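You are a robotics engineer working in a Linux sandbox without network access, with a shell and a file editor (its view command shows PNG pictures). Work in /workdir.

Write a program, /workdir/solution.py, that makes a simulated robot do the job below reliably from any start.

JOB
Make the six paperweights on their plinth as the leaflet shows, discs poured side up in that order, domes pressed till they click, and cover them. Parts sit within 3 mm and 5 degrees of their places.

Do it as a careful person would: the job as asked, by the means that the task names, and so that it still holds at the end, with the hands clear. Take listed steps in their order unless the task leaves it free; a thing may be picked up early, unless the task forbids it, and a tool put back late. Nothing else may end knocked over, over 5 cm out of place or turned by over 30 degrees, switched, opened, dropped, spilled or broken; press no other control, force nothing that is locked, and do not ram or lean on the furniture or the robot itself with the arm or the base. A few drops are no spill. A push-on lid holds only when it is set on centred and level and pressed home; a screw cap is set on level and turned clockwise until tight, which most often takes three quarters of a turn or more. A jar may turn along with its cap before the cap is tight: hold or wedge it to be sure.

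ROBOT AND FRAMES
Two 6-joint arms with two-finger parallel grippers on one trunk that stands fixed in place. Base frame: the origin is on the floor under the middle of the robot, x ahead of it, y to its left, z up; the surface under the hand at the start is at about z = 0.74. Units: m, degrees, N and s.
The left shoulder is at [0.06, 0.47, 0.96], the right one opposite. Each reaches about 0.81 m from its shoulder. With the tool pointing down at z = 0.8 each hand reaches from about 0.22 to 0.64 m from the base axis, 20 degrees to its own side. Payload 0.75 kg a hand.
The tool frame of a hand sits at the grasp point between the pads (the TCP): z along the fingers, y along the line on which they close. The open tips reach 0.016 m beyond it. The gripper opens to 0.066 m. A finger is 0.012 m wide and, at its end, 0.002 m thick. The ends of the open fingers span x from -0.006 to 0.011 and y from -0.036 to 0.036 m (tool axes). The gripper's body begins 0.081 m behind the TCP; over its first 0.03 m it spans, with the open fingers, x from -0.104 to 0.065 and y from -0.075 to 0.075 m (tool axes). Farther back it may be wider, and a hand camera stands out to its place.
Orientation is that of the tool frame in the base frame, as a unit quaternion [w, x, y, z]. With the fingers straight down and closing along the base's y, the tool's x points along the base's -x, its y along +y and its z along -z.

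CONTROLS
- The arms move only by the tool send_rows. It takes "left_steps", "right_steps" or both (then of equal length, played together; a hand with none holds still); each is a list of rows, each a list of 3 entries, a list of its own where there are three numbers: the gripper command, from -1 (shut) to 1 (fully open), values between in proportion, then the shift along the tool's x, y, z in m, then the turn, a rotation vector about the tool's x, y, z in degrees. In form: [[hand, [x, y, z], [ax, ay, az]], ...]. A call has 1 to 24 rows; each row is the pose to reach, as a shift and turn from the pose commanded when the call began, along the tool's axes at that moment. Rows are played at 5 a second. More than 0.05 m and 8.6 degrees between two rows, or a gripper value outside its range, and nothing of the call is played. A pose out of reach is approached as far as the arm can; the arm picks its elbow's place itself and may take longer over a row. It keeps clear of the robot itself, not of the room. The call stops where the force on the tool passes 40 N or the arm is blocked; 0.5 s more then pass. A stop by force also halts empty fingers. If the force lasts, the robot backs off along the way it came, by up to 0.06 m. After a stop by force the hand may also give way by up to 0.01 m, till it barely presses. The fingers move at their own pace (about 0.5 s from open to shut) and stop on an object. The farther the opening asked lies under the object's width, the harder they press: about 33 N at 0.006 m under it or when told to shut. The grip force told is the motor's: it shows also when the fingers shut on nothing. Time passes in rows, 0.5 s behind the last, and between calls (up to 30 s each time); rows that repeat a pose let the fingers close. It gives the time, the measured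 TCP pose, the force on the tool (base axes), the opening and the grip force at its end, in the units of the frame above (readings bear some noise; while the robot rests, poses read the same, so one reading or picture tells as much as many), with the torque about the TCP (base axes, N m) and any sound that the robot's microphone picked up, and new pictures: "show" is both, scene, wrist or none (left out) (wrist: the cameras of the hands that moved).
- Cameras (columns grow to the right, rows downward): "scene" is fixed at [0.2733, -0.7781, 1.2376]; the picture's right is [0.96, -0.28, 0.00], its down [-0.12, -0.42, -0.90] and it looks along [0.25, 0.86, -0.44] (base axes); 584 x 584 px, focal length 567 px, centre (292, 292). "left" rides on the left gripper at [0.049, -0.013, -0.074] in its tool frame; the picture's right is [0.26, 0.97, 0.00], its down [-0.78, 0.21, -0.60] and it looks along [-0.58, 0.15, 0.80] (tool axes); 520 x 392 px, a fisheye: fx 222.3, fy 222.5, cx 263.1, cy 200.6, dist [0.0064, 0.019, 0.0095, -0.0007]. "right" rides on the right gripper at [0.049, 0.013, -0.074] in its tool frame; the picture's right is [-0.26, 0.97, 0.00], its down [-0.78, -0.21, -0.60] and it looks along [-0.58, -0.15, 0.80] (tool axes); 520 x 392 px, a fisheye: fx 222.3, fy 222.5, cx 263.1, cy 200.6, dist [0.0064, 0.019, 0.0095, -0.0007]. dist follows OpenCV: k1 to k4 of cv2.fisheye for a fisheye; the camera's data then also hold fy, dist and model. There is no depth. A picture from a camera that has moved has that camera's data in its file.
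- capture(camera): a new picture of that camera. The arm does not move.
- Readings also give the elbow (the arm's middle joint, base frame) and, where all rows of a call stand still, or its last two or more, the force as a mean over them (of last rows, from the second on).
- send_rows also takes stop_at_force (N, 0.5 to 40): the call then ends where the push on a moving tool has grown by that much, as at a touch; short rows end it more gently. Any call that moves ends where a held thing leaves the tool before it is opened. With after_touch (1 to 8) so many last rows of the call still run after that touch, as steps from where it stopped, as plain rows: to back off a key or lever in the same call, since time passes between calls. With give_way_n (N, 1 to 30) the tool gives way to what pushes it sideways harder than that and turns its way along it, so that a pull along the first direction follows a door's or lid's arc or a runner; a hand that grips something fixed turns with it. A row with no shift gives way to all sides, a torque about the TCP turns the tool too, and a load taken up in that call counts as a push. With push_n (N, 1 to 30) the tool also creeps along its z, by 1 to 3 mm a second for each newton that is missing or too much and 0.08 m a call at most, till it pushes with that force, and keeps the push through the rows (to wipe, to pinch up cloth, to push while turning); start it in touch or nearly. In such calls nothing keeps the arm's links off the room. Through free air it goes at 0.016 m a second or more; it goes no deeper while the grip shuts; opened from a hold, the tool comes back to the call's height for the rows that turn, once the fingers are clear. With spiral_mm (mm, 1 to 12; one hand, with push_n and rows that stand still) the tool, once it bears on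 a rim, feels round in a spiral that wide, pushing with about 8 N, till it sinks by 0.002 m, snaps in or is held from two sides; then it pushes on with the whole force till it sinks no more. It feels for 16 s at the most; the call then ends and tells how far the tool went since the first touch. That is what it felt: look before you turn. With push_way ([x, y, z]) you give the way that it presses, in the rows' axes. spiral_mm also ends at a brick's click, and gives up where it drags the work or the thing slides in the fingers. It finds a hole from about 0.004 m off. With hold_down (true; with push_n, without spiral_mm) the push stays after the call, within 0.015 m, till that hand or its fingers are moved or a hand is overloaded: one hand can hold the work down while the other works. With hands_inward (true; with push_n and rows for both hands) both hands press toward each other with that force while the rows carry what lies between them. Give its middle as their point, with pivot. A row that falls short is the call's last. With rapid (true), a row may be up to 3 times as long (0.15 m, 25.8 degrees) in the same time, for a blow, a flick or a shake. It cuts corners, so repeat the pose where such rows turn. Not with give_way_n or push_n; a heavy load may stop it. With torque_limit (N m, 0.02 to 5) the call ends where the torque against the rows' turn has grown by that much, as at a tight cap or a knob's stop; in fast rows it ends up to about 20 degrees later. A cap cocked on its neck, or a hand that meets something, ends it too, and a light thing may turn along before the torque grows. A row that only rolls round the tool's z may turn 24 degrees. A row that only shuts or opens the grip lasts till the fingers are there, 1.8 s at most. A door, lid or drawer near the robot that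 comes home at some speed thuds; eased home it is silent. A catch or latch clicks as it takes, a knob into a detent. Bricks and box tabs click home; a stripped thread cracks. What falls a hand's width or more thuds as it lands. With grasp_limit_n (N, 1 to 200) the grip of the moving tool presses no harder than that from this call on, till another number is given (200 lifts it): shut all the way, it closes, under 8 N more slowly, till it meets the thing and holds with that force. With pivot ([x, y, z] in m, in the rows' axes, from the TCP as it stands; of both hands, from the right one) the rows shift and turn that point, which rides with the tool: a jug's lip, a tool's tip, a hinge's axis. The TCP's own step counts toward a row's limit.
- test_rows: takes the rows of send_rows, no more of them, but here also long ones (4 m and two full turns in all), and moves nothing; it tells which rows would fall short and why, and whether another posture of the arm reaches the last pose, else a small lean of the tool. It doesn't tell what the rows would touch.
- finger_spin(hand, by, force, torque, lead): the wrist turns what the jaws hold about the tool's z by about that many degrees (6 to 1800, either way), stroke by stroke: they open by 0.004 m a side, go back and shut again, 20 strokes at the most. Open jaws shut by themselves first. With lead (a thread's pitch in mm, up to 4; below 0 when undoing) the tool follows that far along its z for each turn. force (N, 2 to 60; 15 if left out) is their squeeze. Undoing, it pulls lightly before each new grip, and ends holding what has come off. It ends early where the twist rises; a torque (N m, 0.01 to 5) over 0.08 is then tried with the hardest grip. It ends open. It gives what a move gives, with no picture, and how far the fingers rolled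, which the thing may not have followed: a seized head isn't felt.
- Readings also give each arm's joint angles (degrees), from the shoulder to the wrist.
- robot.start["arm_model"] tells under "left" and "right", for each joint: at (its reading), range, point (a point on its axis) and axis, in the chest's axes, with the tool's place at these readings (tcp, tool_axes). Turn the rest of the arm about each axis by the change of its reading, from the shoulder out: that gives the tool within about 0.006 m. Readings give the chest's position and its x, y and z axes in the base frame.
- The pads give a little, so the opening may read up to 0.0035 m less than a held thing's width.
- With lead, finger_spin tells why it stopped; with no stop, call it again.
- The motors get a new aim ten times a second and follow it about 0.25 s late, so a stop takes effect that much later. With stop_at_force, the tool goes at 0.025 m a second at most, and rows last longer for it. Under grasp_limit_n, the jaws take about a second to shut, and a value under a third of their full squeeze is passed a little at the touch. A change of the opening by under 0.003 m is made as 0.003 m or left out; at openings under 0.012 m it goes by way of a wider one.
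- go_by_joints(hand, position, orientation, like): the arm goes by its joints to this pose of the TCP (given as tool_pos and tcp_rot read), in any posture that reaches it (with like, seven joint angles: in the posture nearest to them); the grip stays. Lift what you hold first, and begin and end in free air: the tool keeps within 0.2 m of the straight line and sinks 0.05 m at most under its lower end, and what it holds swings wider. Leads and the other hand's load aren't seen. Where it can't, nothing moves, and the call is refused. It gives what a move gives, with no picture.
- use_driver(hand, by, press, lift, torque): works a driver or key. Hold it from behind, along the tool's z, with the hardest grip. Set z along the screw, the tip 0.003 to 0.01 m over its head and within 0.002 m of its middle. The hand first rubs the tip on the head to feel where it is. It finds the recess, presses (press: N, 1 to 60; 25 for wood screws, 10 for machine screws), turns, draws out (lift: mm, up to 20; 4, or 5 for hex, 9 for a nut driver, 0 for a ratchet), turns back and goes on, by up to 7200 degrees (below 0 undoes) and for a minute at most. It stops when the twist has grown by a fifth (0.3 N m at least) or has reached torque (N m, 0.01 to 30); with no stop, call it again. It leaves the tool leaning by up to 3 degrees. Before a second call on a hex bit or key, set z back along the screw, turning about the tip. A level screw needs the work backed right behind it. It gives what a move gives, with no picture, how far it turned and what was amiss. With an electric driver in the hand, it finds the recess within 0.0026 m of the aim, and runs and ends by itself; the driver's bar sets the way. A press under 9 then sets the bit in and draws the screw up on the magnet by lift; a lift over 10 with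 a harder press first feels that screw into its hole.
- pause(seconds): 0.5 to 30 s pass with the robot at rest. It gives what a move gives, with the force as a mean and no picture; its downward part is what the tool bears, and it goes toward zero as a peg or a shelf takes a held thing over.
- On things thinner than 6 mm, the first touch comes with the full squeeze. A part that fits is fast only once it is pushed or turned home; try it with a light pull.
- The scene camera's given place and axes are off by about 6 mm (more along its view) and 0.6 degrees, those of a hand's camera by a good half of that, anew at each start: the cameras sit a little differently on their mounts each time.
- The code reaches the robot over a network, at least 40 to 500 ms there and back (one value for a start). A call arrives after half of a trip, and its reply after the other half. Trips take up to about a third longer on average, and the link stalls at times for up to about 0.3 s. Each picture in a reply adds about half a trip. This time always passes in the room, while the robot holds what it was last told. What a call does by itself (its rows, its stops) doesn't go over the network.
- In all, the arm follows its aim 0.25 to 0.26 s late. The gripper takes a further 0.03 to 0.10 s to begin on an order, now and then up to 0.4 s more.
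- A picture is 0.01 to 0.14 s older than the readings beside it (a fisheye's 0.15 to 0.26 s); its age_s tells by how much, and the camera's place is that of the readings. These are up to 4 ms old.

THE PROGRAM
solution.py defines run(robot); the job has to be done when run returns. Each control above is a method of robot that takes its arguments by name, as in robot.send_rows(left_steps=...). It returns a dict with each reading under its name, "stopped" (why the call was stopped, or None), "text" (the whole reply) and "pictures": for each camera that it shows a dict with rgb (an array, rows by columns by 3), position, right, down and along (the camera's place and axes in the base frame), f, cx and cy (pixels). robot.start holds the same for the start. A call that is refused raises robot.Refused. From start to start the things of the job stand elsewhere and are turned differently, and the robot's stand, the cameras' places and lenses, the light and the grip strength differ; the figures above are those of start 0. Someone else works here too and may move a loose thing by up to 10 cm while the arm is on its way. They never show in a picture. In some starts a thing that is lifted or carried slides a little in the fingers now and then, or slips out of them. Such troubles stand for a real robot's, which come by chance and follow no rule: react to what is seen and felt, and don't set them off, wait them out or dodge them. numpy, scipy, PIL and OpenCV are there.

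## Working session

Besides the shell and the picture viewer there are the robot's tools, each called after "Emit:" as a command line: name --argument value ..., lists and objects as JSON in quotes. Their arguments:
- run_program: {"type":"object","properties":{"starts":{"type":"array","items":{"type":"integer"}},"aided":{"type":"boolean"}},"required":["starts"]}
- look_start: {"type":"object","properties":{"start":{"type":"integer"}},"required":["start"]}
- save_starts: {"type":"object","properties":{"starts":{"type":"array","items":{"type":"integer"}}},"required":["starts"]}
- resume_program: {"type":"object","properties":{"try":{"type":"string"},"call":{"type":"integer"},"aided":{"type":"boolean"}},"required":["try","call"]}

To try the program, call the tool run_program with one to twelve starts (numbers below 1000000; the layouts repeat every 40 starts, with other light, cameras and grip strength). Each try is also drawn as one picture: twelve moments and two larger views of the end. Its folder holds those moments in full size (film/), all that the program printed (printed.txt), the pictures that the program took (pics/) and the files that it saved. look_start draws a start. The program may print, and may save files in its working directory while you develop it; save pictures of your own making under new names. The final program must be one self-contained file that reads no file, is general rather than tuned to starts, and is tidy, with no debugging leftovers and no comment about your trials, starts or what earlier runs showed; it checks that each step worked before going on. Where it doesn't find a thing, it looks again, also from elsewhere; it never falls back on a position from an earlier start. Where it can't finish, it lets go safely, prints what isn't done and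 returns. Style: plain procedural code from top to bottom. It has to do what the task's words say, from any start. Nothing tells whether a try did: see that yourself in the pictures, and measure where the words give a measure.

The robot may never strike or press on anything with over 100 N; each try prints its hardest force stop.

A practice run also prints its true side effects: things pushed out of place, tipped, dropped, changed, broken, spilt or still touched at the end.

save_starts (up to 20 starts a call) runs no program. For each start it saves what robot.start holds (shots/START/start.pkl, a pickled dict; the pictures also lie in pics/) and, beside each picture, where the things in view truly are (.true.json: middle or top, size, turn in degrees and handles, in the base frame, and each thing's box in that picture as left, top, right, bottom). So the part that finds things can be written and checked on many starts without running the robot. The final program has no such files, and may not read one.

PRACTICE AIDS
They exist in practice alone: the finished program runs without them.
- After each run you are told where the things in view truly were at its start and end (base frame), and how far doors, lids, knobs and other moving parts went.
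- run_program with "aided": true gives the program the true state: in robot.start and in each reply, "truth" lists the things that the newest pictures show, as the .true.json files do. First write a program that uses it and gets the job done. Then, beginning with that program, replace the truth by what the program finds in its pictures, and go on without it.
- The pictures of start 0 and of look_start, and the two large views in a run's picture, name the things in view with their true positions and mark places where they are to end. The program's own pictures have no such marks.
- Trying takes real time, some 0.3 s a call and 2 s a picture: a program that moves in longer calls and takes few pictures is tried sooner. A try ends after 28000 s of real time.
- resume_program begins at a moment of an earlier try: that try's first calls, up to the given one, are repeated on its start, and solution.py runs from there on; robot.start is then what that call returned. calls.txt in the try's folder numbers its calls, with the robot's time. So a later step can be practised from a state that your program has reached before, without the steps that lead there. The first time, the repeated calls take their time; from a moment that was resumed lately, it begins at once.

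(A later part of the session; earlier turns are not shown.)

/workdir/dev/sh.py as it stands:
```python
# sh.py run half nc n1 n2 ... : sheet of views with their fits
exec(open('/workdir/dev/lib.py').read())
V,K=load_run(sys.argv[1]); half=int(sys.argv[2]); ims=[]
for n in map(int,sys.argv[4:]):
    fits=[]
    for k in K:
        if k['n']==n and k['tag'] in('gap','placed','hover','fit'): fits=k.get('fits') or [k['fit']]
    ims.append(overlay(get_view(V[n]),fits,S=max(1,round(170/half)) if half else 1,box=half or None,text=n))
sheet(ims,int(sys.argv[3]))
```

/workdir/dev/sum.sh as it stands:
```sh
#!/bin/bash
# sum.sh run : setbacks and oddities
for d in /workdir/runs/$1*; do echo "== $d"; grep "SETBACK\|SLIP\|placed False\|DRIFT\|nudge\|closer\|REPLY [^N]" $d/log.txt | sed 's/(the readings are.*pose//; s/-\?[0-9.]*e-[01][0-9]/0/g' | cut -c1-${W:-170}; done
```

Emit:
run_program --starts '[44,48,49,50,51,52,53,54,55,56,57,58]'

```text
start 44: the program ran to its end; ended at 1018 s after 406 calls; force stops 0; side effects: none; picture: runs/039_start44/film.png
truly, at the start (base frame, m): slate plinth middle [0.488, -0.052, 0.752], turned -2.0 degrees; metal setting middle [0.483, 0.231, 0.758], turned 106.0 degrees; teal poured disc middle [0.483, -0.341, 0.759], turned -96.0 degrees; metal setting middle [0.498, 0.152, 0.758], turned -90.0 degrees; orange poured disc middle [0.541, -0.348, 0.759], turned -96.0 degrees; metal setting middle [0.569, 0.225, 0.758], turned -90.0 degrees; purple poured disc middle [0.496, -0.218, 0.759], turned -96.0 degrees; metal setting middle [0.57, 0.153, 0.758], turned -90.0 degrees; yellow poured disc middle [0.547, -0.286, 0.759], turned -96.0 degrees; metal setting middle [0.641, 0.225, 0.758], turned -90.0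 degrees; blue poured disc middle [0.554, -0.225, 0.759], turned -96.0 degrees; metal setting middle [0.652, 0.142, 0.758], turned -66.0 degrees; pink poured disc middle [0.49, -0.28, 0.759], turned -96.0 degrees; clear cover middle [0.672, -0.3, 0.784], turned -96.0 degrees; glass dome middle [0.496, 0.368, 0.76], turned -90.0 degrees; glass dome middle [0.497, 0.296, 0.76], turned -90.0 degrees
truly, at the end (base frame, m): slate plinth middle [0.352, -0.017, 0.752], turned -5.0 degrees; metal setting middle [0.416, -0.057, 0.77], turned 73.0 degrees; teal poured disc middle [0.289, 0.022, 0.775], turned -47.0 degrees; metal setting middle [0.349, -0.051, 0.77], turned -115.0 degrees; orange poured disc middle [0.354, 0.014, 0.775], turned -38.0 degrees; metal setting middle [0.284, -0.045, 0.77], turned -130.0 degrees; purple poured disc middle [0.421, 0.008, 0.775], turned 4.0 degrees; metal setting middle [0.421, 0.009, 0.77], turned -109.0 degrees; yellow poured disc middle [0.284, -0.045, 0.775], turned -55.0 degrees; metal setting middle [0.355, 0.015, 0.77], turned -123.0 degrees; blue poured disc middle [0.349, -0.052, 0.775], turned -69.0 degrees; metal setting middle [0.288, 0.022, 0.77], turned -98.0 degrees; pink poured disc middle [0.416, -0.057, 0.775], turned -71.0 degrees; clear cover middle [0.353, -0.017, 0.791], turned -5.0 degrees; glass dome middle [0.416, -0.057, 0.784], turned -132.0 degrees; glass dome middle [0.349, -0.051, 0.784], turned -129.0 degrees

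start 48: the program ran to its end; ended at 988 s after 437 calls; force stops 0; side effects: none; picture: runs/039_start48/film.png
truly, at the start (base frame, m): slate plinth middle [0.52, -0.047, 0.752], turned -87.0 degrees; metal setting middle [0.503, 0.224, 0.758], turned -90.0 degrees; teal poured disc middle [0.49, -0.357, 0.759], turned -90.0 degrees; metal setting middle [0.503, 0.152, 0.758], turned -90.0 degrees; orange poured disc middle [0.548, -0.357, 0.759], turned -90.0 degrees; metal setting middle [0.575, 0.224, 0.758], turned -90.0 degrees; purple poured disc middle [0.49, -0.233, 0.759], turned -90.0 degrees; metal setting middle [0.575, 0.152, 0.758], turned -90.0 degrees; yellow poured disc middle [0.548, -0.295, 0.759], turned -90.0 degrees; metal setting middle [0.647, 0.224, 0.758], turned -90.0 degrees; blue poured disc middle [0.548, -0.233, 0.759], turned -90.0 degrees; metal setting middle [0.697, 0.133, 0.755], turned 133.0 degrees; pink poured disc middle [0.49, -0.295, 0.759], turned -90.0 degrees; clear cover middle [0.673, -0.295, 0.784], turned -90.0 degrees; glass dome middle [0.503, 0.368, 0.76], turned -90.0 degrees; glass dome middle [0.503, 0.296, 0.76], turned -90.0 degrees
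truly, at the end (base frame, m): slate plinth middle [0.294, -0.004, 0.752], turned -94.0 degrees; metal setting middle [0.255, -0.069, 0.77], turned -127.0 degrees; teal poured disc middle [0.331, 0.061, 0.775], turned -43.0 degrees; metal setting middle [0.262, -0.003, 0.77], turned -124.0 degrees; orange poured disc middle [0.327, -0.006, 0.775], turned -27.0 degrees; metal setting middle [0.265, 0.063, 0.77], turned -129.0 degrees; purple poured disc middle [0.323, -0.073, 0.775], turned -7.0 degrees; metal setting middle [0.323, -0.073, 0.77], turned -132.0 degrees; yellow poured disc middle [0.265, 0.064, 0.775], turned -41.0 degrees; metal setting middle [0.327, -0.007, 0.77], turned -126.0 degrees; blue poured disc middle [0.262, -0.002, 0.775], turned -54.0 degrees; metal setting middle [0.331, 0.06, 0.77], turned 134.0 degrees; pink poured disc middle [0.255, -0.069, 0.775], turned -47.0 degrees; clear cover middle [0.294, -0.004, 0.791], turned -94.0 degrees; glass dome middle [0.255, -0.069, 0.784], turned -146.0 degrees; glass dome middle [0.262, -0.003, 0.784], turned -137.0 degrees

start 49: the program ran to its end; ended at 811 s after 388 calls; force stops 0; side effects: none; picture: runs/039_start49/film.png
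truly, at the start (base frame, m): slate plinth middle [0.526, 0.084, 0.752], turned 153.0 degrees; metal setting middle [0.43, 0.322, 0.758], turned 104.0 degrees; teal poured disc middle [0.439, -0.269, 0.759], turned -92.0 degrees; metal setting middle [0.419, 0.253, 0.758], turned 125.0 degrees; orange poured disc middle [0.497, -0.271, 0.759], turned -92.0 degrees; metal setting middle [0.525, 0.324, 0.758], turned -90.0 degrees; purple poured disc middle [0.444, -0.145, 0.759], turned -92.0 degrees; metal setting middle [0.525, 0.252, 0.758], turned -90.0 degrees; yellow poured disc middle [0.499, -0.209, 0.759], turned -92.0 degrees; metal setting middle [0.597, 0.324, 0.758], turned -90.0 degrees; blue poured disc middle [0.502, -0.147, 0.759], turned -92.0 degrees; metal setting middle [0.618, 0.244, 0.758], turned -55.0 degrees; pink poured disc middle [0.441, -0.207, 0.759], turned -92.0 degrees; clear cover middle [0.624, -0.215, 0.784], turned -92.0 degrees; glass dome middle [0.453, 0.468, 0.76], turned -90.0 degrees; glass dome middle [0.43, 0.402, 0.76], turned -65.0 degrees
truly, at the end (base frame, m): slate plinth middle [0.343, 0.013, 0.752], turned 162.0 degrees; metal setting middle [0.334, -0.019, 0.77], turned 65.0 degrees; teal poured disc middle [0.29, 0.064, 0.775], turned -52.0 degrees; metal setting middle [0.397, -0.038, 0.77], turned 98.0 degrees; orange poured disc middle [0.354, 0.045, 0.775], turned -45.0 degrees; metal setting middle [0.271, 0.0, 0.77], turned -142.0 degrees; purple poured disc middle [0.417, 0.023, 0.775], turned -155.0 degrees; metal setting middle [0.417, 0.023, 0.77], turned -119.0 degrees; yellow poured disc middle [0.271, 0.001, 0.775], turned -58.0 degrees; metal setting middle [0.354, 0.045, 0.77], turned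 -135.0 degrees; blue poured disc middle [0.333, -0.019, 0.775], turned -70.0 degrees; metal setting middle [0.291, 0.063, 0.77], turned -94.0 degrees; pink poured disc middle [0.397, -0.038, 0.775], turned -76.0 degrees; clear cover middle [0.344, 0.014, 0.791], turned -18.0 degrees; glass dome middle [0.334, -0.019, 0.784], turned -150.0 degrees; glass dome middle [0.397, -0.038, 0.784], turned -111.0 degrees

start 50: the program ran to its end; ended at 773 s after 367 calls; force stops 0; side effects: none; picture: runs/039_start50/film.png
truly, at the start (base frame, m): slate plinth middle [0.491, 0.001, 0.752], turned -19.0 degrees; metal setting middle [0.441, 0.278, 0.758], turned -30.0 degrees; teal poured disc middle [0.438, -0.329, 0.759], turned -92.0 degrees; metal setting middle [0.421, 0.202, 0.758], turned 41.0 degrees; orange poured disc middle [0.496, -0.331, 0.759], turned -92.0 degrees; metal setting middle [0.531, 0.261, 0.758], turned -2.0 degrees; purple poured disc middle [0.443, -0.205, 0.759], turned -92.0 degrees; metal setting middle [0.525, 0.202, 0.758], turned -90.0 degrees; yellow poured disc middle [0.498, -0.269, 0.759], turned -92.0 degrees; metal setting middle [0.597, 0.274, 0.758], turned -90.0 degrees; blue poured disc middle [0.501, -0.207, 0.759], turned -92.0 degrees; metal setting middle [0.605, 0.173, 0.758], turned 28.0 degrees; pink poured disc middle [0.44, -0.267, 0.759], turned -92.0 degrees; clear cover middle [0.623, -0.273, 0.784], turned -92.0 degrees; glass dome middle [0.453, 0.418, 0.76], turned -90.0 degrees; glass dome middle [0.453, 0.346, 0.76], turned -90.0 degrees
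truly, at the end (base frame, m): slate plinth middle [0.349, -0.004, 0.752], turned -18.0 degrees; metal setting middle [0.402, -0.056, 0.77], turned -60.0 degrees; teal poured disc middle [0.296, 0.045, 0.775], turned -49.0 degrees; metal setting middle [0.339, -0.037, 0.77], turned 16.0 degrees; orange poured disc middle [0.359, 0.026, 0.775], turned -49.0 degrees; metal setting middle [0.276, -0.017, 0.77], turned -29.0 degrees; purple poured disc middle [0.422, 0.007, 0.775], turned -78.0 degrees; metal setting middle [0.422, 0.006, 0.77], turned -113.0 degrees; yellow poured disc middle [0.277, -0.017, 0.775], turned -60.0 degrees; metal setting middle [0.359, 0.026, 0.77], turned -122.0 degrees; blue poured disc middle [0.34, -0.037, 0.775], turned -66.0 degrees; metal setting middle [0.297, 0.046, 0.77], turned -6.0 degrees; pink poured disc middle [0.402, -0.056, 0.775], turned -69.0 degrees; clear cover middle [0.348, -0.004, 0.791], turned -18.0 degrees; glass dome middle [0.402, -0.056, 0.784], turned -138.0 degrees; glass dome middle [0.339, -0.037, 0.784], turned -135.0 degrees

start 51: the program ran to its end; ended at 810 s after 368 calls; force stops 0; side effects: none; picture: runs/039_start51/film.png
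truly, at the start (base frame, m): slate plinth middle [0.468, -0.035, 0.752], turned -63.0 degrees; metal setting middle [0.455, 0.221, 0.758], turned -87.0 degrees; teal poured disc middle [0.435, -0.36, 0.759], turned -93.0 degrees; metal setting middle [0.459, 0.149, 0.758], turned -87.0 degrees; orange poured disc middle [0.493, -0.364, 0.759], turned -93.0 degrees; metal setting middle [0.527, 0.225, 0.758], turned -87.0 degrees; purple poured disc middle [0.443, -0.237, 0.759], turned -93.0 degrees; metal setting middle [0.531, 0.153, 0.758], turned -87.0 degrees; yellow poured disc middle [0.497, -0.302, 0.759], turned -93.0 degrees; metal setting middle [0.599, 0.229, 0.758], turned -87.0 degrees; blue poured disc middle [0.501, -0.24, 0.759], turned -93.0 degrees; metal setting middle [0.635, 0.127, 0.758], turned 22.0 degrees; pink poured disc middle [0.439, -0.299, 0.759], turned -93.0 degrees; clear cover middle [0.622, -0.309, 0.784], turned -93.0 degrees; glass dome middle [0.447, 0.365, 0.76], turned -87.0 degrees; glass dome middle [0.451, 0.293, 0.76], turned -87.0 degrees
truly, at the end (base frame, m): slate plinth middle [0.34, -0.012, 0.752], turned -63.0 degrees; metal setting middle [0.342, -0.086, 0.77], turned -118.0 degrees; teal poured disc middle [0.34, 0.062, 0.775], turned -65.0 degrees; metal setting middle [0.312, -0.027, 0.77], turned -113.0 degrees; orange poured disc middle [0.371, 0.002, 0.775], turned -36.0 degrees; metal setting middle [0.281, 0.031, 0.77], turned -118.0 degrees; purple poured disc middle [0.399, -0.057, 0.775], turned -73.0 degrees; metal setting middle [0.399, -0.057, 0.77], turned -108.0 degrees; yellow poured disc middle [0.281, 0.031, 0.775], turned -33.0 degrees; metal setting middle [0.372, 0.003, 0.77],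 turned -119.0 degrees; blue poured disc middle [0.313, -0.027, 0.775], turned -61.0 degrees; metal setting middle [0.341, 0.061, 0.77], turned -4.0 degrees; pink poured disc middle [0.342, -0.087, 0.775], turned -109.0 degrees; clear cover middle [0.34, -0.012, 0.791], turned -63.0 degrees; glass dome middle [0.342, -0.086, 0.784], turned -136.0 degrees; glass dome middle [0.312, -0.027, 0.784], turned -125.0 degrees

start 52: the program ran to its end; ended at 1527 s after 778 calls; force stops 1, the hardest at 42 N; side effects: none; picture: runs/039_start52/film.png
truly, at the start (base frame, m): slate plinth middle [0.485, 0.099, 0.752], turned 177.0 degrees; metal setting middle [0.472, 0.318, 0.758], turned -164.0 degrees; teal poured disc middle [0.505, -0.279, 0.759], turned -85.0 degrees; metal setting middle [0.503, 0.252, 0.758], turned -90.0 degrees; orange poured disc middle [0.563, -0.274, 0.759], turned -85.0 degrees; metal setting middle [0.575, 0.324, 0.758], turned -90.0 degrees; purple poured disc middle [0.494, -0.155, 0.759], turned -85.0 degrees; metal setting middle [0.575, 0.252, 0.758], turned -90.0 degrees; yellow poured disc middle [0.557, -0.212, 0.759], turned -85.0 degrees; metal setting middle [0.647, 0.324, 0.758], turned -90.0 degrees; blue poured disc middle [0.552, -0.15, 0.759], turned -85.0 degrees; metal setting middle [0.671, 0.209, 0.756], turned 108.0 degrees; pink poured disc middle [0.5, -0.217, 0.759], turned -85.0 degrees; clear cover middle [0.666, -0.267, 0.784], turned 90.0 degrees; glass dome middle [0.503, 0.468, 0.76], turned -90.0 degrees; glass dome middle [0.503, 0.396, 0.76], turned -90.0 degrees
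truly, at the end (base frame, m): slate plinth middle [0.337, -0.003, 0.752], turned 179.0 degrees; metal setting middle [0.402, -0.038, 0.77], turned 158.0 degrees; teal poured disc middle [0.272, 0.031, 0.775], turned -43.0 degrees; metal setting middle [0.336, -0.037, 0.77], turned -127.0 degrees; orange poured disc middle [0.338, 0.03, 0.775], turned 27.0 degrees; metal setting middle [0.271, -0.035, 0.77], turned -146.0 degrees; purple poured disc middle [0.404, 0.028, 0.775], turned -68.0 degrees; metal setting middle [0.404, 0.028, 0.77], turned -122.0 degrees; yellow poured disc middle [0.271, -0.035, 0.775], turned -50.0 degrees; metal setting middle [0.273, 0.03, 0.77], turned -147.0 degrees; blue poured disc middle [0.336, -0.036, 0.775], turned -61.0 degrees; metal setting middle [0.338, 0.029, 0.77], turned 111.0 degrees; pink poured disc middle [0.402, -0.039, 0.775], turned -62.0 degrees; clear cover middle [0.675, -0.267, 0.784], turned 90.0 degrees; glass dome middle [0.402, -0.038, 0.784], turned -150.0 degrees; glass dome middle [0.336, -0.037, 0.784], turned -139.0 degrees
Stopped: the dome of the teal paperweight could not be placed. Not done: teal dome, cover.

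start 53: the program ran to its end; ended at 938 s after 418 calls; force stops 0; side effects: none; picture: runs/039_start53/film.png
truly, at the start (base frame, m): slate plinth middle [0.569, 0.007, 0.752], turned -79.0 degrees; metal setting middle [0.553, 0.274, 0.758], turned -90.0 degrees; teal poured disc middle [0.54, -0.307, 0.759], turned -90.0 degrees; metal setting middle [0.553, 0.202, 0.758], turned -90.0 degrees; orange poured disc middle [0.598, -0.307, 0.759], turned -90.0 degrees; metal setting middle [0.625, 0.274, 0.758], turned -90.0 degrees; purple poured disc middle [0.54, -0.183, 0.759], turned -90.0 degrees; metal setting middle [0.628, 0.188, 0.758], turned -61.0 degrees; yellow poured disc middle [0.598, -0.245, 0.759], turned -90.0 degrees; metal setting middle [0.697, 0.274, 0.758], turned -90.0 degrees; blue poured disc middle [0.598, -0.183, 0.759], turned -90.0 degrees; metal setting middle [0.697, 0.202, 0.758], turned -90.0 degrees; pink poured disc middle [0.54, -0.245, 0.759], turned -90.0 degrees; clear cover middle [0.723, -0.245, 0.784], turned -90.0 degrees; glass dome middle [0.529, 0.399, 0.76], turned 10.0 degrees; glass dome middle [0.537, 0.332, 0.76], turned 178.0 degrees
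truly, at the end (base frame, m): slate plinth middle [0.35, 0.004, 0.752], turned -55.0 degrees; metal setting middle [0.361, -0.07, 0.77], turned -132.0 degrees; teal poured disc middle [0.339, 0.077, 0.775], turned -46.0 degrees; metal setting middle [0.322, -0.016, 0.77], turned -123.0 degrees; orange poured disc middle [0.378, 0.024, 0.775], turned -23.0 degrees; metal setting middle [0.285, 0.038, 0.77], turned -138.0 degrees; purple poured disc middle [0.415, -0.031, 0.775], turned -8.0 degrees; metal setting middle [0.416, -0.031, 0.77], turned -90.0 degrees; yellow poured disc middle [0.285, 0.038, 0.775], turned -31.0 degrees; metal setting middle [0.377, 0.023, 0.77], turned -134.0 degrees; blue poured disc middle [0.323, -0.016, 0.775], turned -29.0 degrees; metal setting middle [0.339, 0.076, 0.77], turned -123.0 degrees; pink poured disc middle [0.361, -0.071, 0.775], turned -79.0 degrees; clear cover middle [0.35, 0.003, 0.791], turned -55.0 degrees; glass dome middle [0.361, -0.07, 0.784], turned -41.0 degrees; glass dome middle [0.322, -0.016, 0.784], turned 133.0 degrees

start 54: the program ran to its end; ended at 975 s after 450 calls; force stops 0; side effects: none; picture: runs/039_start54/film.png
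truly, at the start (base frame, m): slate plinth middle [0.452, 0.066, 0.752], turned -34.0 degrees; metal setting middle [0.453, 0.324, 0.758], turned -90.0 degrees; teal poured disc middle [0.435, -0.252, 0.759], turned -90.0 degrees; metal setting middle [0.453, 0.252, 0.758], turned -90.0 degrees; orange poured disc middle [0.493, -0.251, 0.759], turned -90.0 degrees; metal setting middle [0.525, 0.324, 0.758], turned -90.0 degrees; purple poured disc middle [0.434, -0.128, 0.759], turned -90.0 degrees; metal setting middle [0.525, 0.252, 0.758], turned -90.0 degrees; yellow poured disc middle [0.492, -0.189, 0.759], turned -90.0 degrees; metal setting middle [0.597, 0.324, 0.758], turned -90.0 degrees; blue poured disc middle [0.492, -0.127, 0.759], turned -90.0 degrees; metal setting middle [0.6, 0.229, 0.758], turned 97.0 degrees; pink poured disc middle [0.434, -0.19, 0.759], turned -90.0 degrees; clear cover middle [0.617, -0.189, 0.784], turned -90.0 degrees; glass dome middle [0.453, 0.468, 0.76], turned -90.0 degrees; glass dome middle [0.41, 0.396, 0.759], turned 111.0 degrees
truly, at the end (base frame, m): slate plinth middle [0.35, 0.009, 0.752], turned -32.0 degrees; metal setting middle [0.39, -0.055, 0.77], turned -126.0 degrees; teal poured disc middle [0.312, 0.071, 0.775], turned -60.0 degrees; metal setting middle [0.334, -0.02, 0.77], turned -122.0 degrees; orange poured disc middle [0.367, 0.035, 0.775], turned -50.0 degrees; metal setting middle [0.368, 0.035, 0.77], turned -128.0 degrees; purple poured disc middle [0.424, 0.0, 0.775], turned -61.0 degrees; metal setting middle [0.277, 0.014, 0.77], turned -133.0 degrees; yellow poured disc middle [0.278, 0.014, 0.775], turned -51.0 degrees; metal setting middle [0.313, 0.071, 0.77], turned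 -133.0 degrees; blue poured disc middle [0.334, -0.02, 0.775], turned -63.0 degrees; metal setting middle [0.424, 0.0, 0.77], turned 68.0 degrees; pink poured disc middle [0.39, -0.055, 0.775], turned -5.0 degrees; clear cover middle [0.35, 0.008, 0.791], turned -32.0 degrees; glass dome middle [0.334, -0.02, 0.784], turned -150.0 degrees; glass dome middle [0.39, -0.055, 0.784], turned 48.0 degrees

start 55: the program ran to its end; ended at 977 s after 404 calls; force stops 0; side effects: none; picture: runs/039_start55/film.png
truly, at the start (base frame, m): slate plinth middle [0.576, 0.02, 0.752], turned 58.0 degrees; metal setting middle [0.514, 0.258, 0.758], turned -3.0 degrees; teal poured disc middle [0.49, -0.307, 0.759], turned -90.0 degrees; metal setting middle [0.503, 0.202, 0.758], turned -90.0 degrees; orange poured disc middle [0.548, -0.307, 0.759], turned -90.0 degrees; metal setting middle [0.575, 0.274, 0.758], turned -90.0 degrees; purple poured disc middle [0.49, -0.183, 0.759], turned -90.0 degrees; metal setting middle [0.575, 0.202, 0.758], turned -90.0 degrees; yellow poured disc middle [0.548, -0.245, 0.759], turned -90.0 degrees; metal setting middle [0.647, 0.274, 0.758], turned -90.0 degrees; blue poured disc middle [0.548, -0.183, 0.759], turned -90.0 degrees; metal setting middle [0.647, 0.202, 0.758], turned -90.0 degrees; pink poured disc middle [0.49, -0.245, 0.759], turned -90.0 degrees; clear cover middle [0.673, -0.245, 0.784], turned -90.0 degrees; glass dome middle [0.458, 0.427, 0.758], turned -36.0 degrees; glass dome middle [0.508, 0.322, 0.76], turned 11.0 degrees
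truly, at the end (base frame, m): slate plinth middle [0.332, 0.011, 0.752], turned 58.0 degrees; metal setting middle [0.269, -0.028, 0.77], turned -29.0 degrees; teal poured disc middle [0.395, 0.047, 0.775], turned -54.0 degrees; metal setting middle [0.304, 0.028, 0.77], turned -122.0 degrees; orange poured disc middle [0.361, -0.008, 0.775], turned -40.0 degrees; metal setting middle [0.34, 0.083, 0.77], turned -120.0 degrees; purple poured disc middle [0.325, -0.064, 0.775], turned -65.0 degrees; metal setting middle [0.325, -0.064, 0.77], turned -126.0 degrees; yellow poured disc middle [0.339, 0.082, 0.775], turned -48.0 degrees; metal setting middle [0.361, -0.007, 0.77], turned -133.0 degrees; blue poured disc middle [0.304, 0.027, 0.775], turned -44.0 degrees; metal setting middle [0.396, 0.047, 0.77], turned -115.0 degrees; pink poured disc middle [0.27, -0.028, 0.775], turned -50.0 degrees; clear cover middle [0.332, 0.011, 0.791], turned -122.0 degrees; glass dome middle [0.269, -0.028, 0.784], turned -110.0 degrees; glass dome middle [0.304, 0.028, 0.784], turned -43.0 degrees

start 56: the program ran to its end; ended at 875 s after 403 calls; force stops 0; side effects: none; picture: runs/039_start56/film.png
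truly, at the start (base frame, m): slate plinth middle [0.557, 0.021, 0.752], turned -122.0 degrees; metal setting middle [0.492, 0.275, 0.758], turned 125.0 degrees; teal poured disc middle [0.49, -0.307, 0.759], turned -90.0 degrees; metal setting middle [0.503, 0.202, 0.758], turned -90.0 degrees; orange poured disc middle [0.548, -0.307, 0.759], turned -90.0 degrees; metal setting middle [0.575, 0.274, 0.758], turned -90.0 degrees; purple poured disc middle [0.49, -0.183, 0.759], turned -90.0 degrees; metal setting middle [0.575, 0.202, 0.758], turned -90.0 degrees; yellow poured disc middle [0.548, -0.245, 0.759], turned -90.0 degrees; metal setting middle [0.647, 0.274, 0.758], turned -90.0 degrees; blue poured disc middle [0.548, -0.183, 0.759], turned -90.0 degrees; metal setting middle [0.647, 0.202, 0.758], turned -90.0 degrees; pink poured disc middle [0.49, -0.245, 0.759], turned -90.0 degrees; clear cover middle [0.673, -0.245, 0.784], turned -90.0 degrees; glass dome middle [0.458, 0.427, 0.758], turned -114.0 degrees; glass dome middle [0.47, 0.351, 0.76], turned -144.0 degrees
truly, at the end (base frame, m): slate plinth middle [0.331, 0.005, 0.752], turned -121.0 degrees; metal setting middle [0.269, -0.035, 0.77], turned 84.0 degrees; teal poured disc middle [0.395, 0.045, 0.775], turned -82.0 degrees; metal setting middle [0.303, 0.021, 0.77], turned -115.0 degrees; orange poured disc middle [0.359, -0.014, 0.775], turned -41.0 degrees; metal setting middle [0.338, 0.079, 0.77], turned -129.0 degrees; purple poured disc middle [0.325, -0.069, 0.775], turned -129.0 degrees; metal setting middle [0.325, -0.069, 0.77], turned -127.0 degrees; yellow poured disc middle [0.338, 0.079, 0.775], turned -56.0 degrees; metal setting middle [0.359, -0.013, 0.77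], turned -130.0 degrees; blue poured disc middle [0.303, 0.022, 0.775], turned -29.0 degrees; metal setting middle [0.394, 0.044, 0.77], turned -119.0 degrees; pink poured disc middle [0.27, -0.034, 0.775], turned -106.0 degrees; clear cover middle [0.331, 0.006, 0.791], turned -121.0 degrees; glass dome middle [0.269, -0.035, 0.784], turned -177.0 degrees; glass dome middle [0.303, 0.021, 0.784], turned 170.0 degrees

start 57: the program ran to its end; ended at 770 s after 363 calls; force stops 0; side effects: none; picture: runs/039_start57/film.png
truly, at the start (base frame, m): slate plinth middle [0.528, 0.017, 0.752], turned -50.0 degrees; metal setting middle [0.453, 0.274, 0.758], turned -90.0 degrees; teal poured disc middle [0.44, -0.307, 0.759], turned -90.0 degrees; metal setting middle [0.453, 0.202, 0.758], turned -90.0 degrees; orange poured disc middle [0.498, -0.307, 0.759], turned -90.0 degrees; metal setting middle [0.525, 0.274, 0.758], turned -90.0 degrees; purple poured disc middle [0.44, -0.183, 0.759], turned -90.0 degrees; metal setting middle [0.525, 0.202, 0.758], turned -90.0 degrees; yellow poured disc middle [0.498, -0.245, 0.759], turned -90.0 degrees; metal setting middle [0.597, 0.274, 0.758], turned -90.0 degrees; blue poured disc middle [0.498, -0.183, 0.759], turned -90.0 degrees; metal setting middle [0.597, 0.202, 0.758], turned -90.0 degrees; pink poured disc middle [0.44, -0.245, 0.759], turned -90.0 degrees; clear cover middle [0.623, -0.245, 0.784], turned -90.0 degrees; glass dome middle [0.45, 0.435, 0.76], turned 26.0 degrees; glass dome middle [0.453, 0.346, 0.76], turned -90.0 degrees
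truly, at the end (base frame, m): slate plinth middle [0.341, 0.006, 0.752], turned -41.0 degrees; metal setting middle [0.37, -0.064, 0.77], turned -121.0 degrees; teal poured disc middle [0.313, 0.073, 0.775], turned -48.0 degrees; metal setting middle [0.32, -0.021, 0.77], turned -119.0 degrees; orange poured disc middle [0.363, 0.029, 0.775], turned -50.0 degrees; metal setting middle [0.269, 0.023, 0.77], turned -129.0 degrees; purple poured disc middle [0.414, -0.012, 0.775], turned -76.0 degrees; metal setting middle [0.414, -0.013, 0.77], turned -115.0 degrees; yellow poured disc middle [0.269, 0.023, 0.775], turned -33.0 degrees; metal setting middle [0.363, 0.029, 0.77], turned -123.0 degrees; blue poured disc middle [0.32, -0.021, 0.775], turned -49.0 degrees; metal setting middle [0.313, 0.072, 0.77], turned -120.0 degrees; pink poured disc middle [0.37, -0.063, 0.775], turned -66.0 degrees; clear cover middle [0.341, 0.006, 0.791], turned -41.0 degrees; glass dome middle [0.37, -0.064, 0.784], turned -30.0 degrees; glass dome middle [0.32, -0.021, 0.784], turned -135.0 degrees

start 58: the program ran to its end; ended at 899 s after 369 calls; force stops 0; side effects: none; picture: runs/039_start58/film.png
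truly, at the start (base frame, m): slate plinth middle [0.553, -0.035, 0.752], turned -80.0 degrees; metal setting middle [0.503, 0.224, 0.758], turned -90.0 degrees; teal poured disc middle [0.492, -0.352, 0.759], turned -90.0 degrees; metal setting middle [0.477, 0.158, 0.758], turned -84.0 degrees; orange poured disc middle [0.55, -0.352, 0.759], turned -90.0 degrees; metal setting middle [0.575, 0.224, 0.758], turned -90.0 degrees; purple poured disc middle [0.492, -0.228, 0.759], turned -90.0 degrees; metal setting middle [0.575, 0.152, 0.758], turned -90.0 degrees; yellow poured disc middle [0.55, -0.29, 0.759], turned -90.0 degrees; metal setting middle [0.634, 0.226, 0.758], turned 95.0 degrees; blue poured disc middle [0.55, -0.228, 0.759], turned -90.0 degrees; metal setting middle [0.661, 0.161, 0.758], turned -117.0 degrees; pink poured disc middle [0.492, -0.29, 0.759], turned -90.0 degrees; clear cover middle [0.675, -0.289, 0.784], turned -90.0 degrees; glass dome middle [0.469, 0.384, 0.76], turned 35.0 degrees; glass dome middle [0.503, 0.296, 0.76], turned -90.0 degrees
truly, at the end (base frame, m): slate plinth middle [0.319, -0.008, 0.752], turned -78.0 degrees; metal setting middle [0.299, -0.081, 0.77], turned -126.0 degrees; teal poured disc middle [0.34, 0.062, 0.775], turned -45.0 degrees; metal setting middle [0.289, -0.016, 0.77], turned -112.0 degrees; orange poured disc middle [0.353, -0.002, 0.775], turned -22.0 degrees; metal setting middle [0.273, 0.049, 0.77], turned -126.0 degrees; purple poured disc middle [0.367, -0.068, 0.775], turned -127.0 degrees; metal setting middle [0.366, -0.067, 0.77], turned -118.0 degrees; yellow poured disc middle [0.272, 0.048, 0.775], turned -43.0 degrees; metal setting middle [0.353, -0.002, 0.77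], turned 68.0 degrees; blue poured disc middle [0.289, -0.015, 0.775], turned -55.0 degrees; metal setting middle [0.339, 0.062, 0.77], turned -143.0 degrees; pink poured disc middle [0.299, -0.081, 0.775], turned -49.0 degrees; clear cover middle [0.319, -0.008, 0.791], turned -78.0 degrees; glass dome middle [0.299, -0.081, 0.784], turned -18.0 degrees; glass dome middle [0.289, -0.016, 0.784], turned -137.0 degrees
```

```bash
cd /workdir; W=120 dev/sum.sh 039 | grep -v "closer\|another grip\|left the tool"
```

```text
== /workdir/runs/039_start44
c63 v22 SLIP [467.1 86.0 833.5]
== /workdir/runs/039_start48
c71 v26 SETBACK the setting does not go in
== /workdir/runs/039_start49
== /workdir/runs/039_start50
== /workdir/runs/039_start51
c60 v24 SETBACK the setting is not where it was seen
== /workdir/runs/039_start52
c90 v28 SLIP [523.9 184.3 837.3]
c122 v38 SETBACK the setting is not where it was seen
c387 v117 SLIP [606.7 363.3 832.9]
c421 v127 SETBACK the dome does not go in
c459 v137 SETBACK the dome does not go in
c484 v146 SETBACK the dome does not go in
c511 v155 SETBACK the dome does not go in
c545 v165 SETBACK the dome does not go in
c547 v165 REPLY stopped in row 3 (left hand): the force on the tool passed its limit at 42 N  is now the measured one) (
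c572 v171 placed False dome teal dome (0.398 105 [1.20 -0.26 0.11] 0) (0.487 111 [1.03 -3.08 5.31] 6.3)
c573 v172 placed False dome teal dome (0.347 111 [-1.80 -0.31 -0.32] 0) (0.489 111 [1.09 -2.80 5.10] 0.977)
c574 v173 placed False dome teal dome (0.323 111 [1.32 -0.13 -0.15] 0) (0.48 112 [0.87 -0.59 8.47] 2.4)
c598 v183 SETBACK the dome does not go in
c619 v190 SETBACK the dome does not go in
c645 v198 SETBACK the dome does not go in
c676 v207 SETBACK the dome does not go in
c700 v214 SETBACK the dome does not go in
c740 v231 SETBACK the dome does not go in
c771 v244 SETBACK the dome does not go in
== /workdir/runs/039_start53
== /workdir/runs/039_start54
c198 v81 SETBACK the disc is not where it was seen
c208 v84 SETBACK the disc was not gripped
c220 v89 SETBACK the disc was not gripped
c222 v91 SETBACK a disc is out of reach
c233 v95 SETBACK the fingers do not get down beside the disc
c235 v97 SETBACK the disc is not where it was seen
c237 v99 SETBACK the disc is not where it was seen
c240 v102 SETBACK a disc is out of reach
c251 v105 SETBACK the disc was not gripped
c256 v110 SETBACK the disc is not where it was seen
c260 v114 SETBACK the disc is not where it was seen
== /workdir/runs/039_start55
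== /workdir/runs/039_start56
c90 v29 SLIP [476.7 192.2 835.2]
== /workdir/runs/039_start57
== /workdir/runs/039_start58
```

```bash
cd /workdir; grep -v "  miss\|  plinth\|  foot" runs/039_start52/log.txt | sed -n '/^c38[0-9] /p;/^c39[0-9] /p;/^c40[0-9] /p' | cut -c1-150 | head -32; python3 dev/sh.py 039_start52 85 4 117 118 119 120 121 171 243 244
```

```text
c380 v115 survey dome ((dome [645.7 399.5 746.5] 0.628) (setting [574.8 568.3 745.6] 0.305))
c381 v116 survey dome ((dome [644.4 400.4 749.4] 0.647) (setting [623.5 563.3 747.0] 0.276) (setting [803.0 280.1 747.4] 0.281))
c382 v117 hover dome 0.616 111 [0.44 0.53 -0.26] [644.8 400.9 749.2] tilt 0.269 (-2.75e-15 4.0)
c386 v117 shut [-0.85 0.47 -0.63] 42.6 plan [4.43 -0.47 20.4]
c387 v117 REPLY stopped in row 5 (left hand): the held thing left the tool; the commanded pose is now the measured one (stopped in row 5 (left hand): 
c387 v117 SLIP [606.7 363.3 832.9]
c387 v117 ===== dome teal
c388 v117 ANCHOR left [-0.03 -0.01 -0.02 -0.00 0.09 -0.00]
c390 v118 survey dome ((dome [646.8 383.5 748.8] 0.549) (setting [770.3 367.4 744.9] 0.274) (setting [800.5 274.0 749.0] 0.309) (setting [835.5 267.0 
c391 v119 hover dome 0.486 97 [0.04 -0.69 5.28] [646.8 382.9 754.1] tilt 14.5 (5.2e-15 4.0)
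c392 v120 hover dome 0.471 113 [-2.43 0.50 6.63] [644.4 383.4 760.7] tilt 0.22 (-15.1 14.2)
c393 v121 hover dome 0.469 111 [-0.20 0.16 0.55] [644.2 383.5 761.3] tilt 0.368 (-1.72e-15 4.0)
c400 v121 shut [-0.21 -0.15 0.31] 42.3 plan [3.68 0.12 19.5]
c402 v122    held 0.491 111 [3.47 0.01 18.4] tilt [-0.40 10.1 0.13]
c402 v122 gap dome teal [-2.94 -0.50 31.4]
c408 v122 start 10.0 (-0.115 14.3) [-1.17 0.39 17.8]
```

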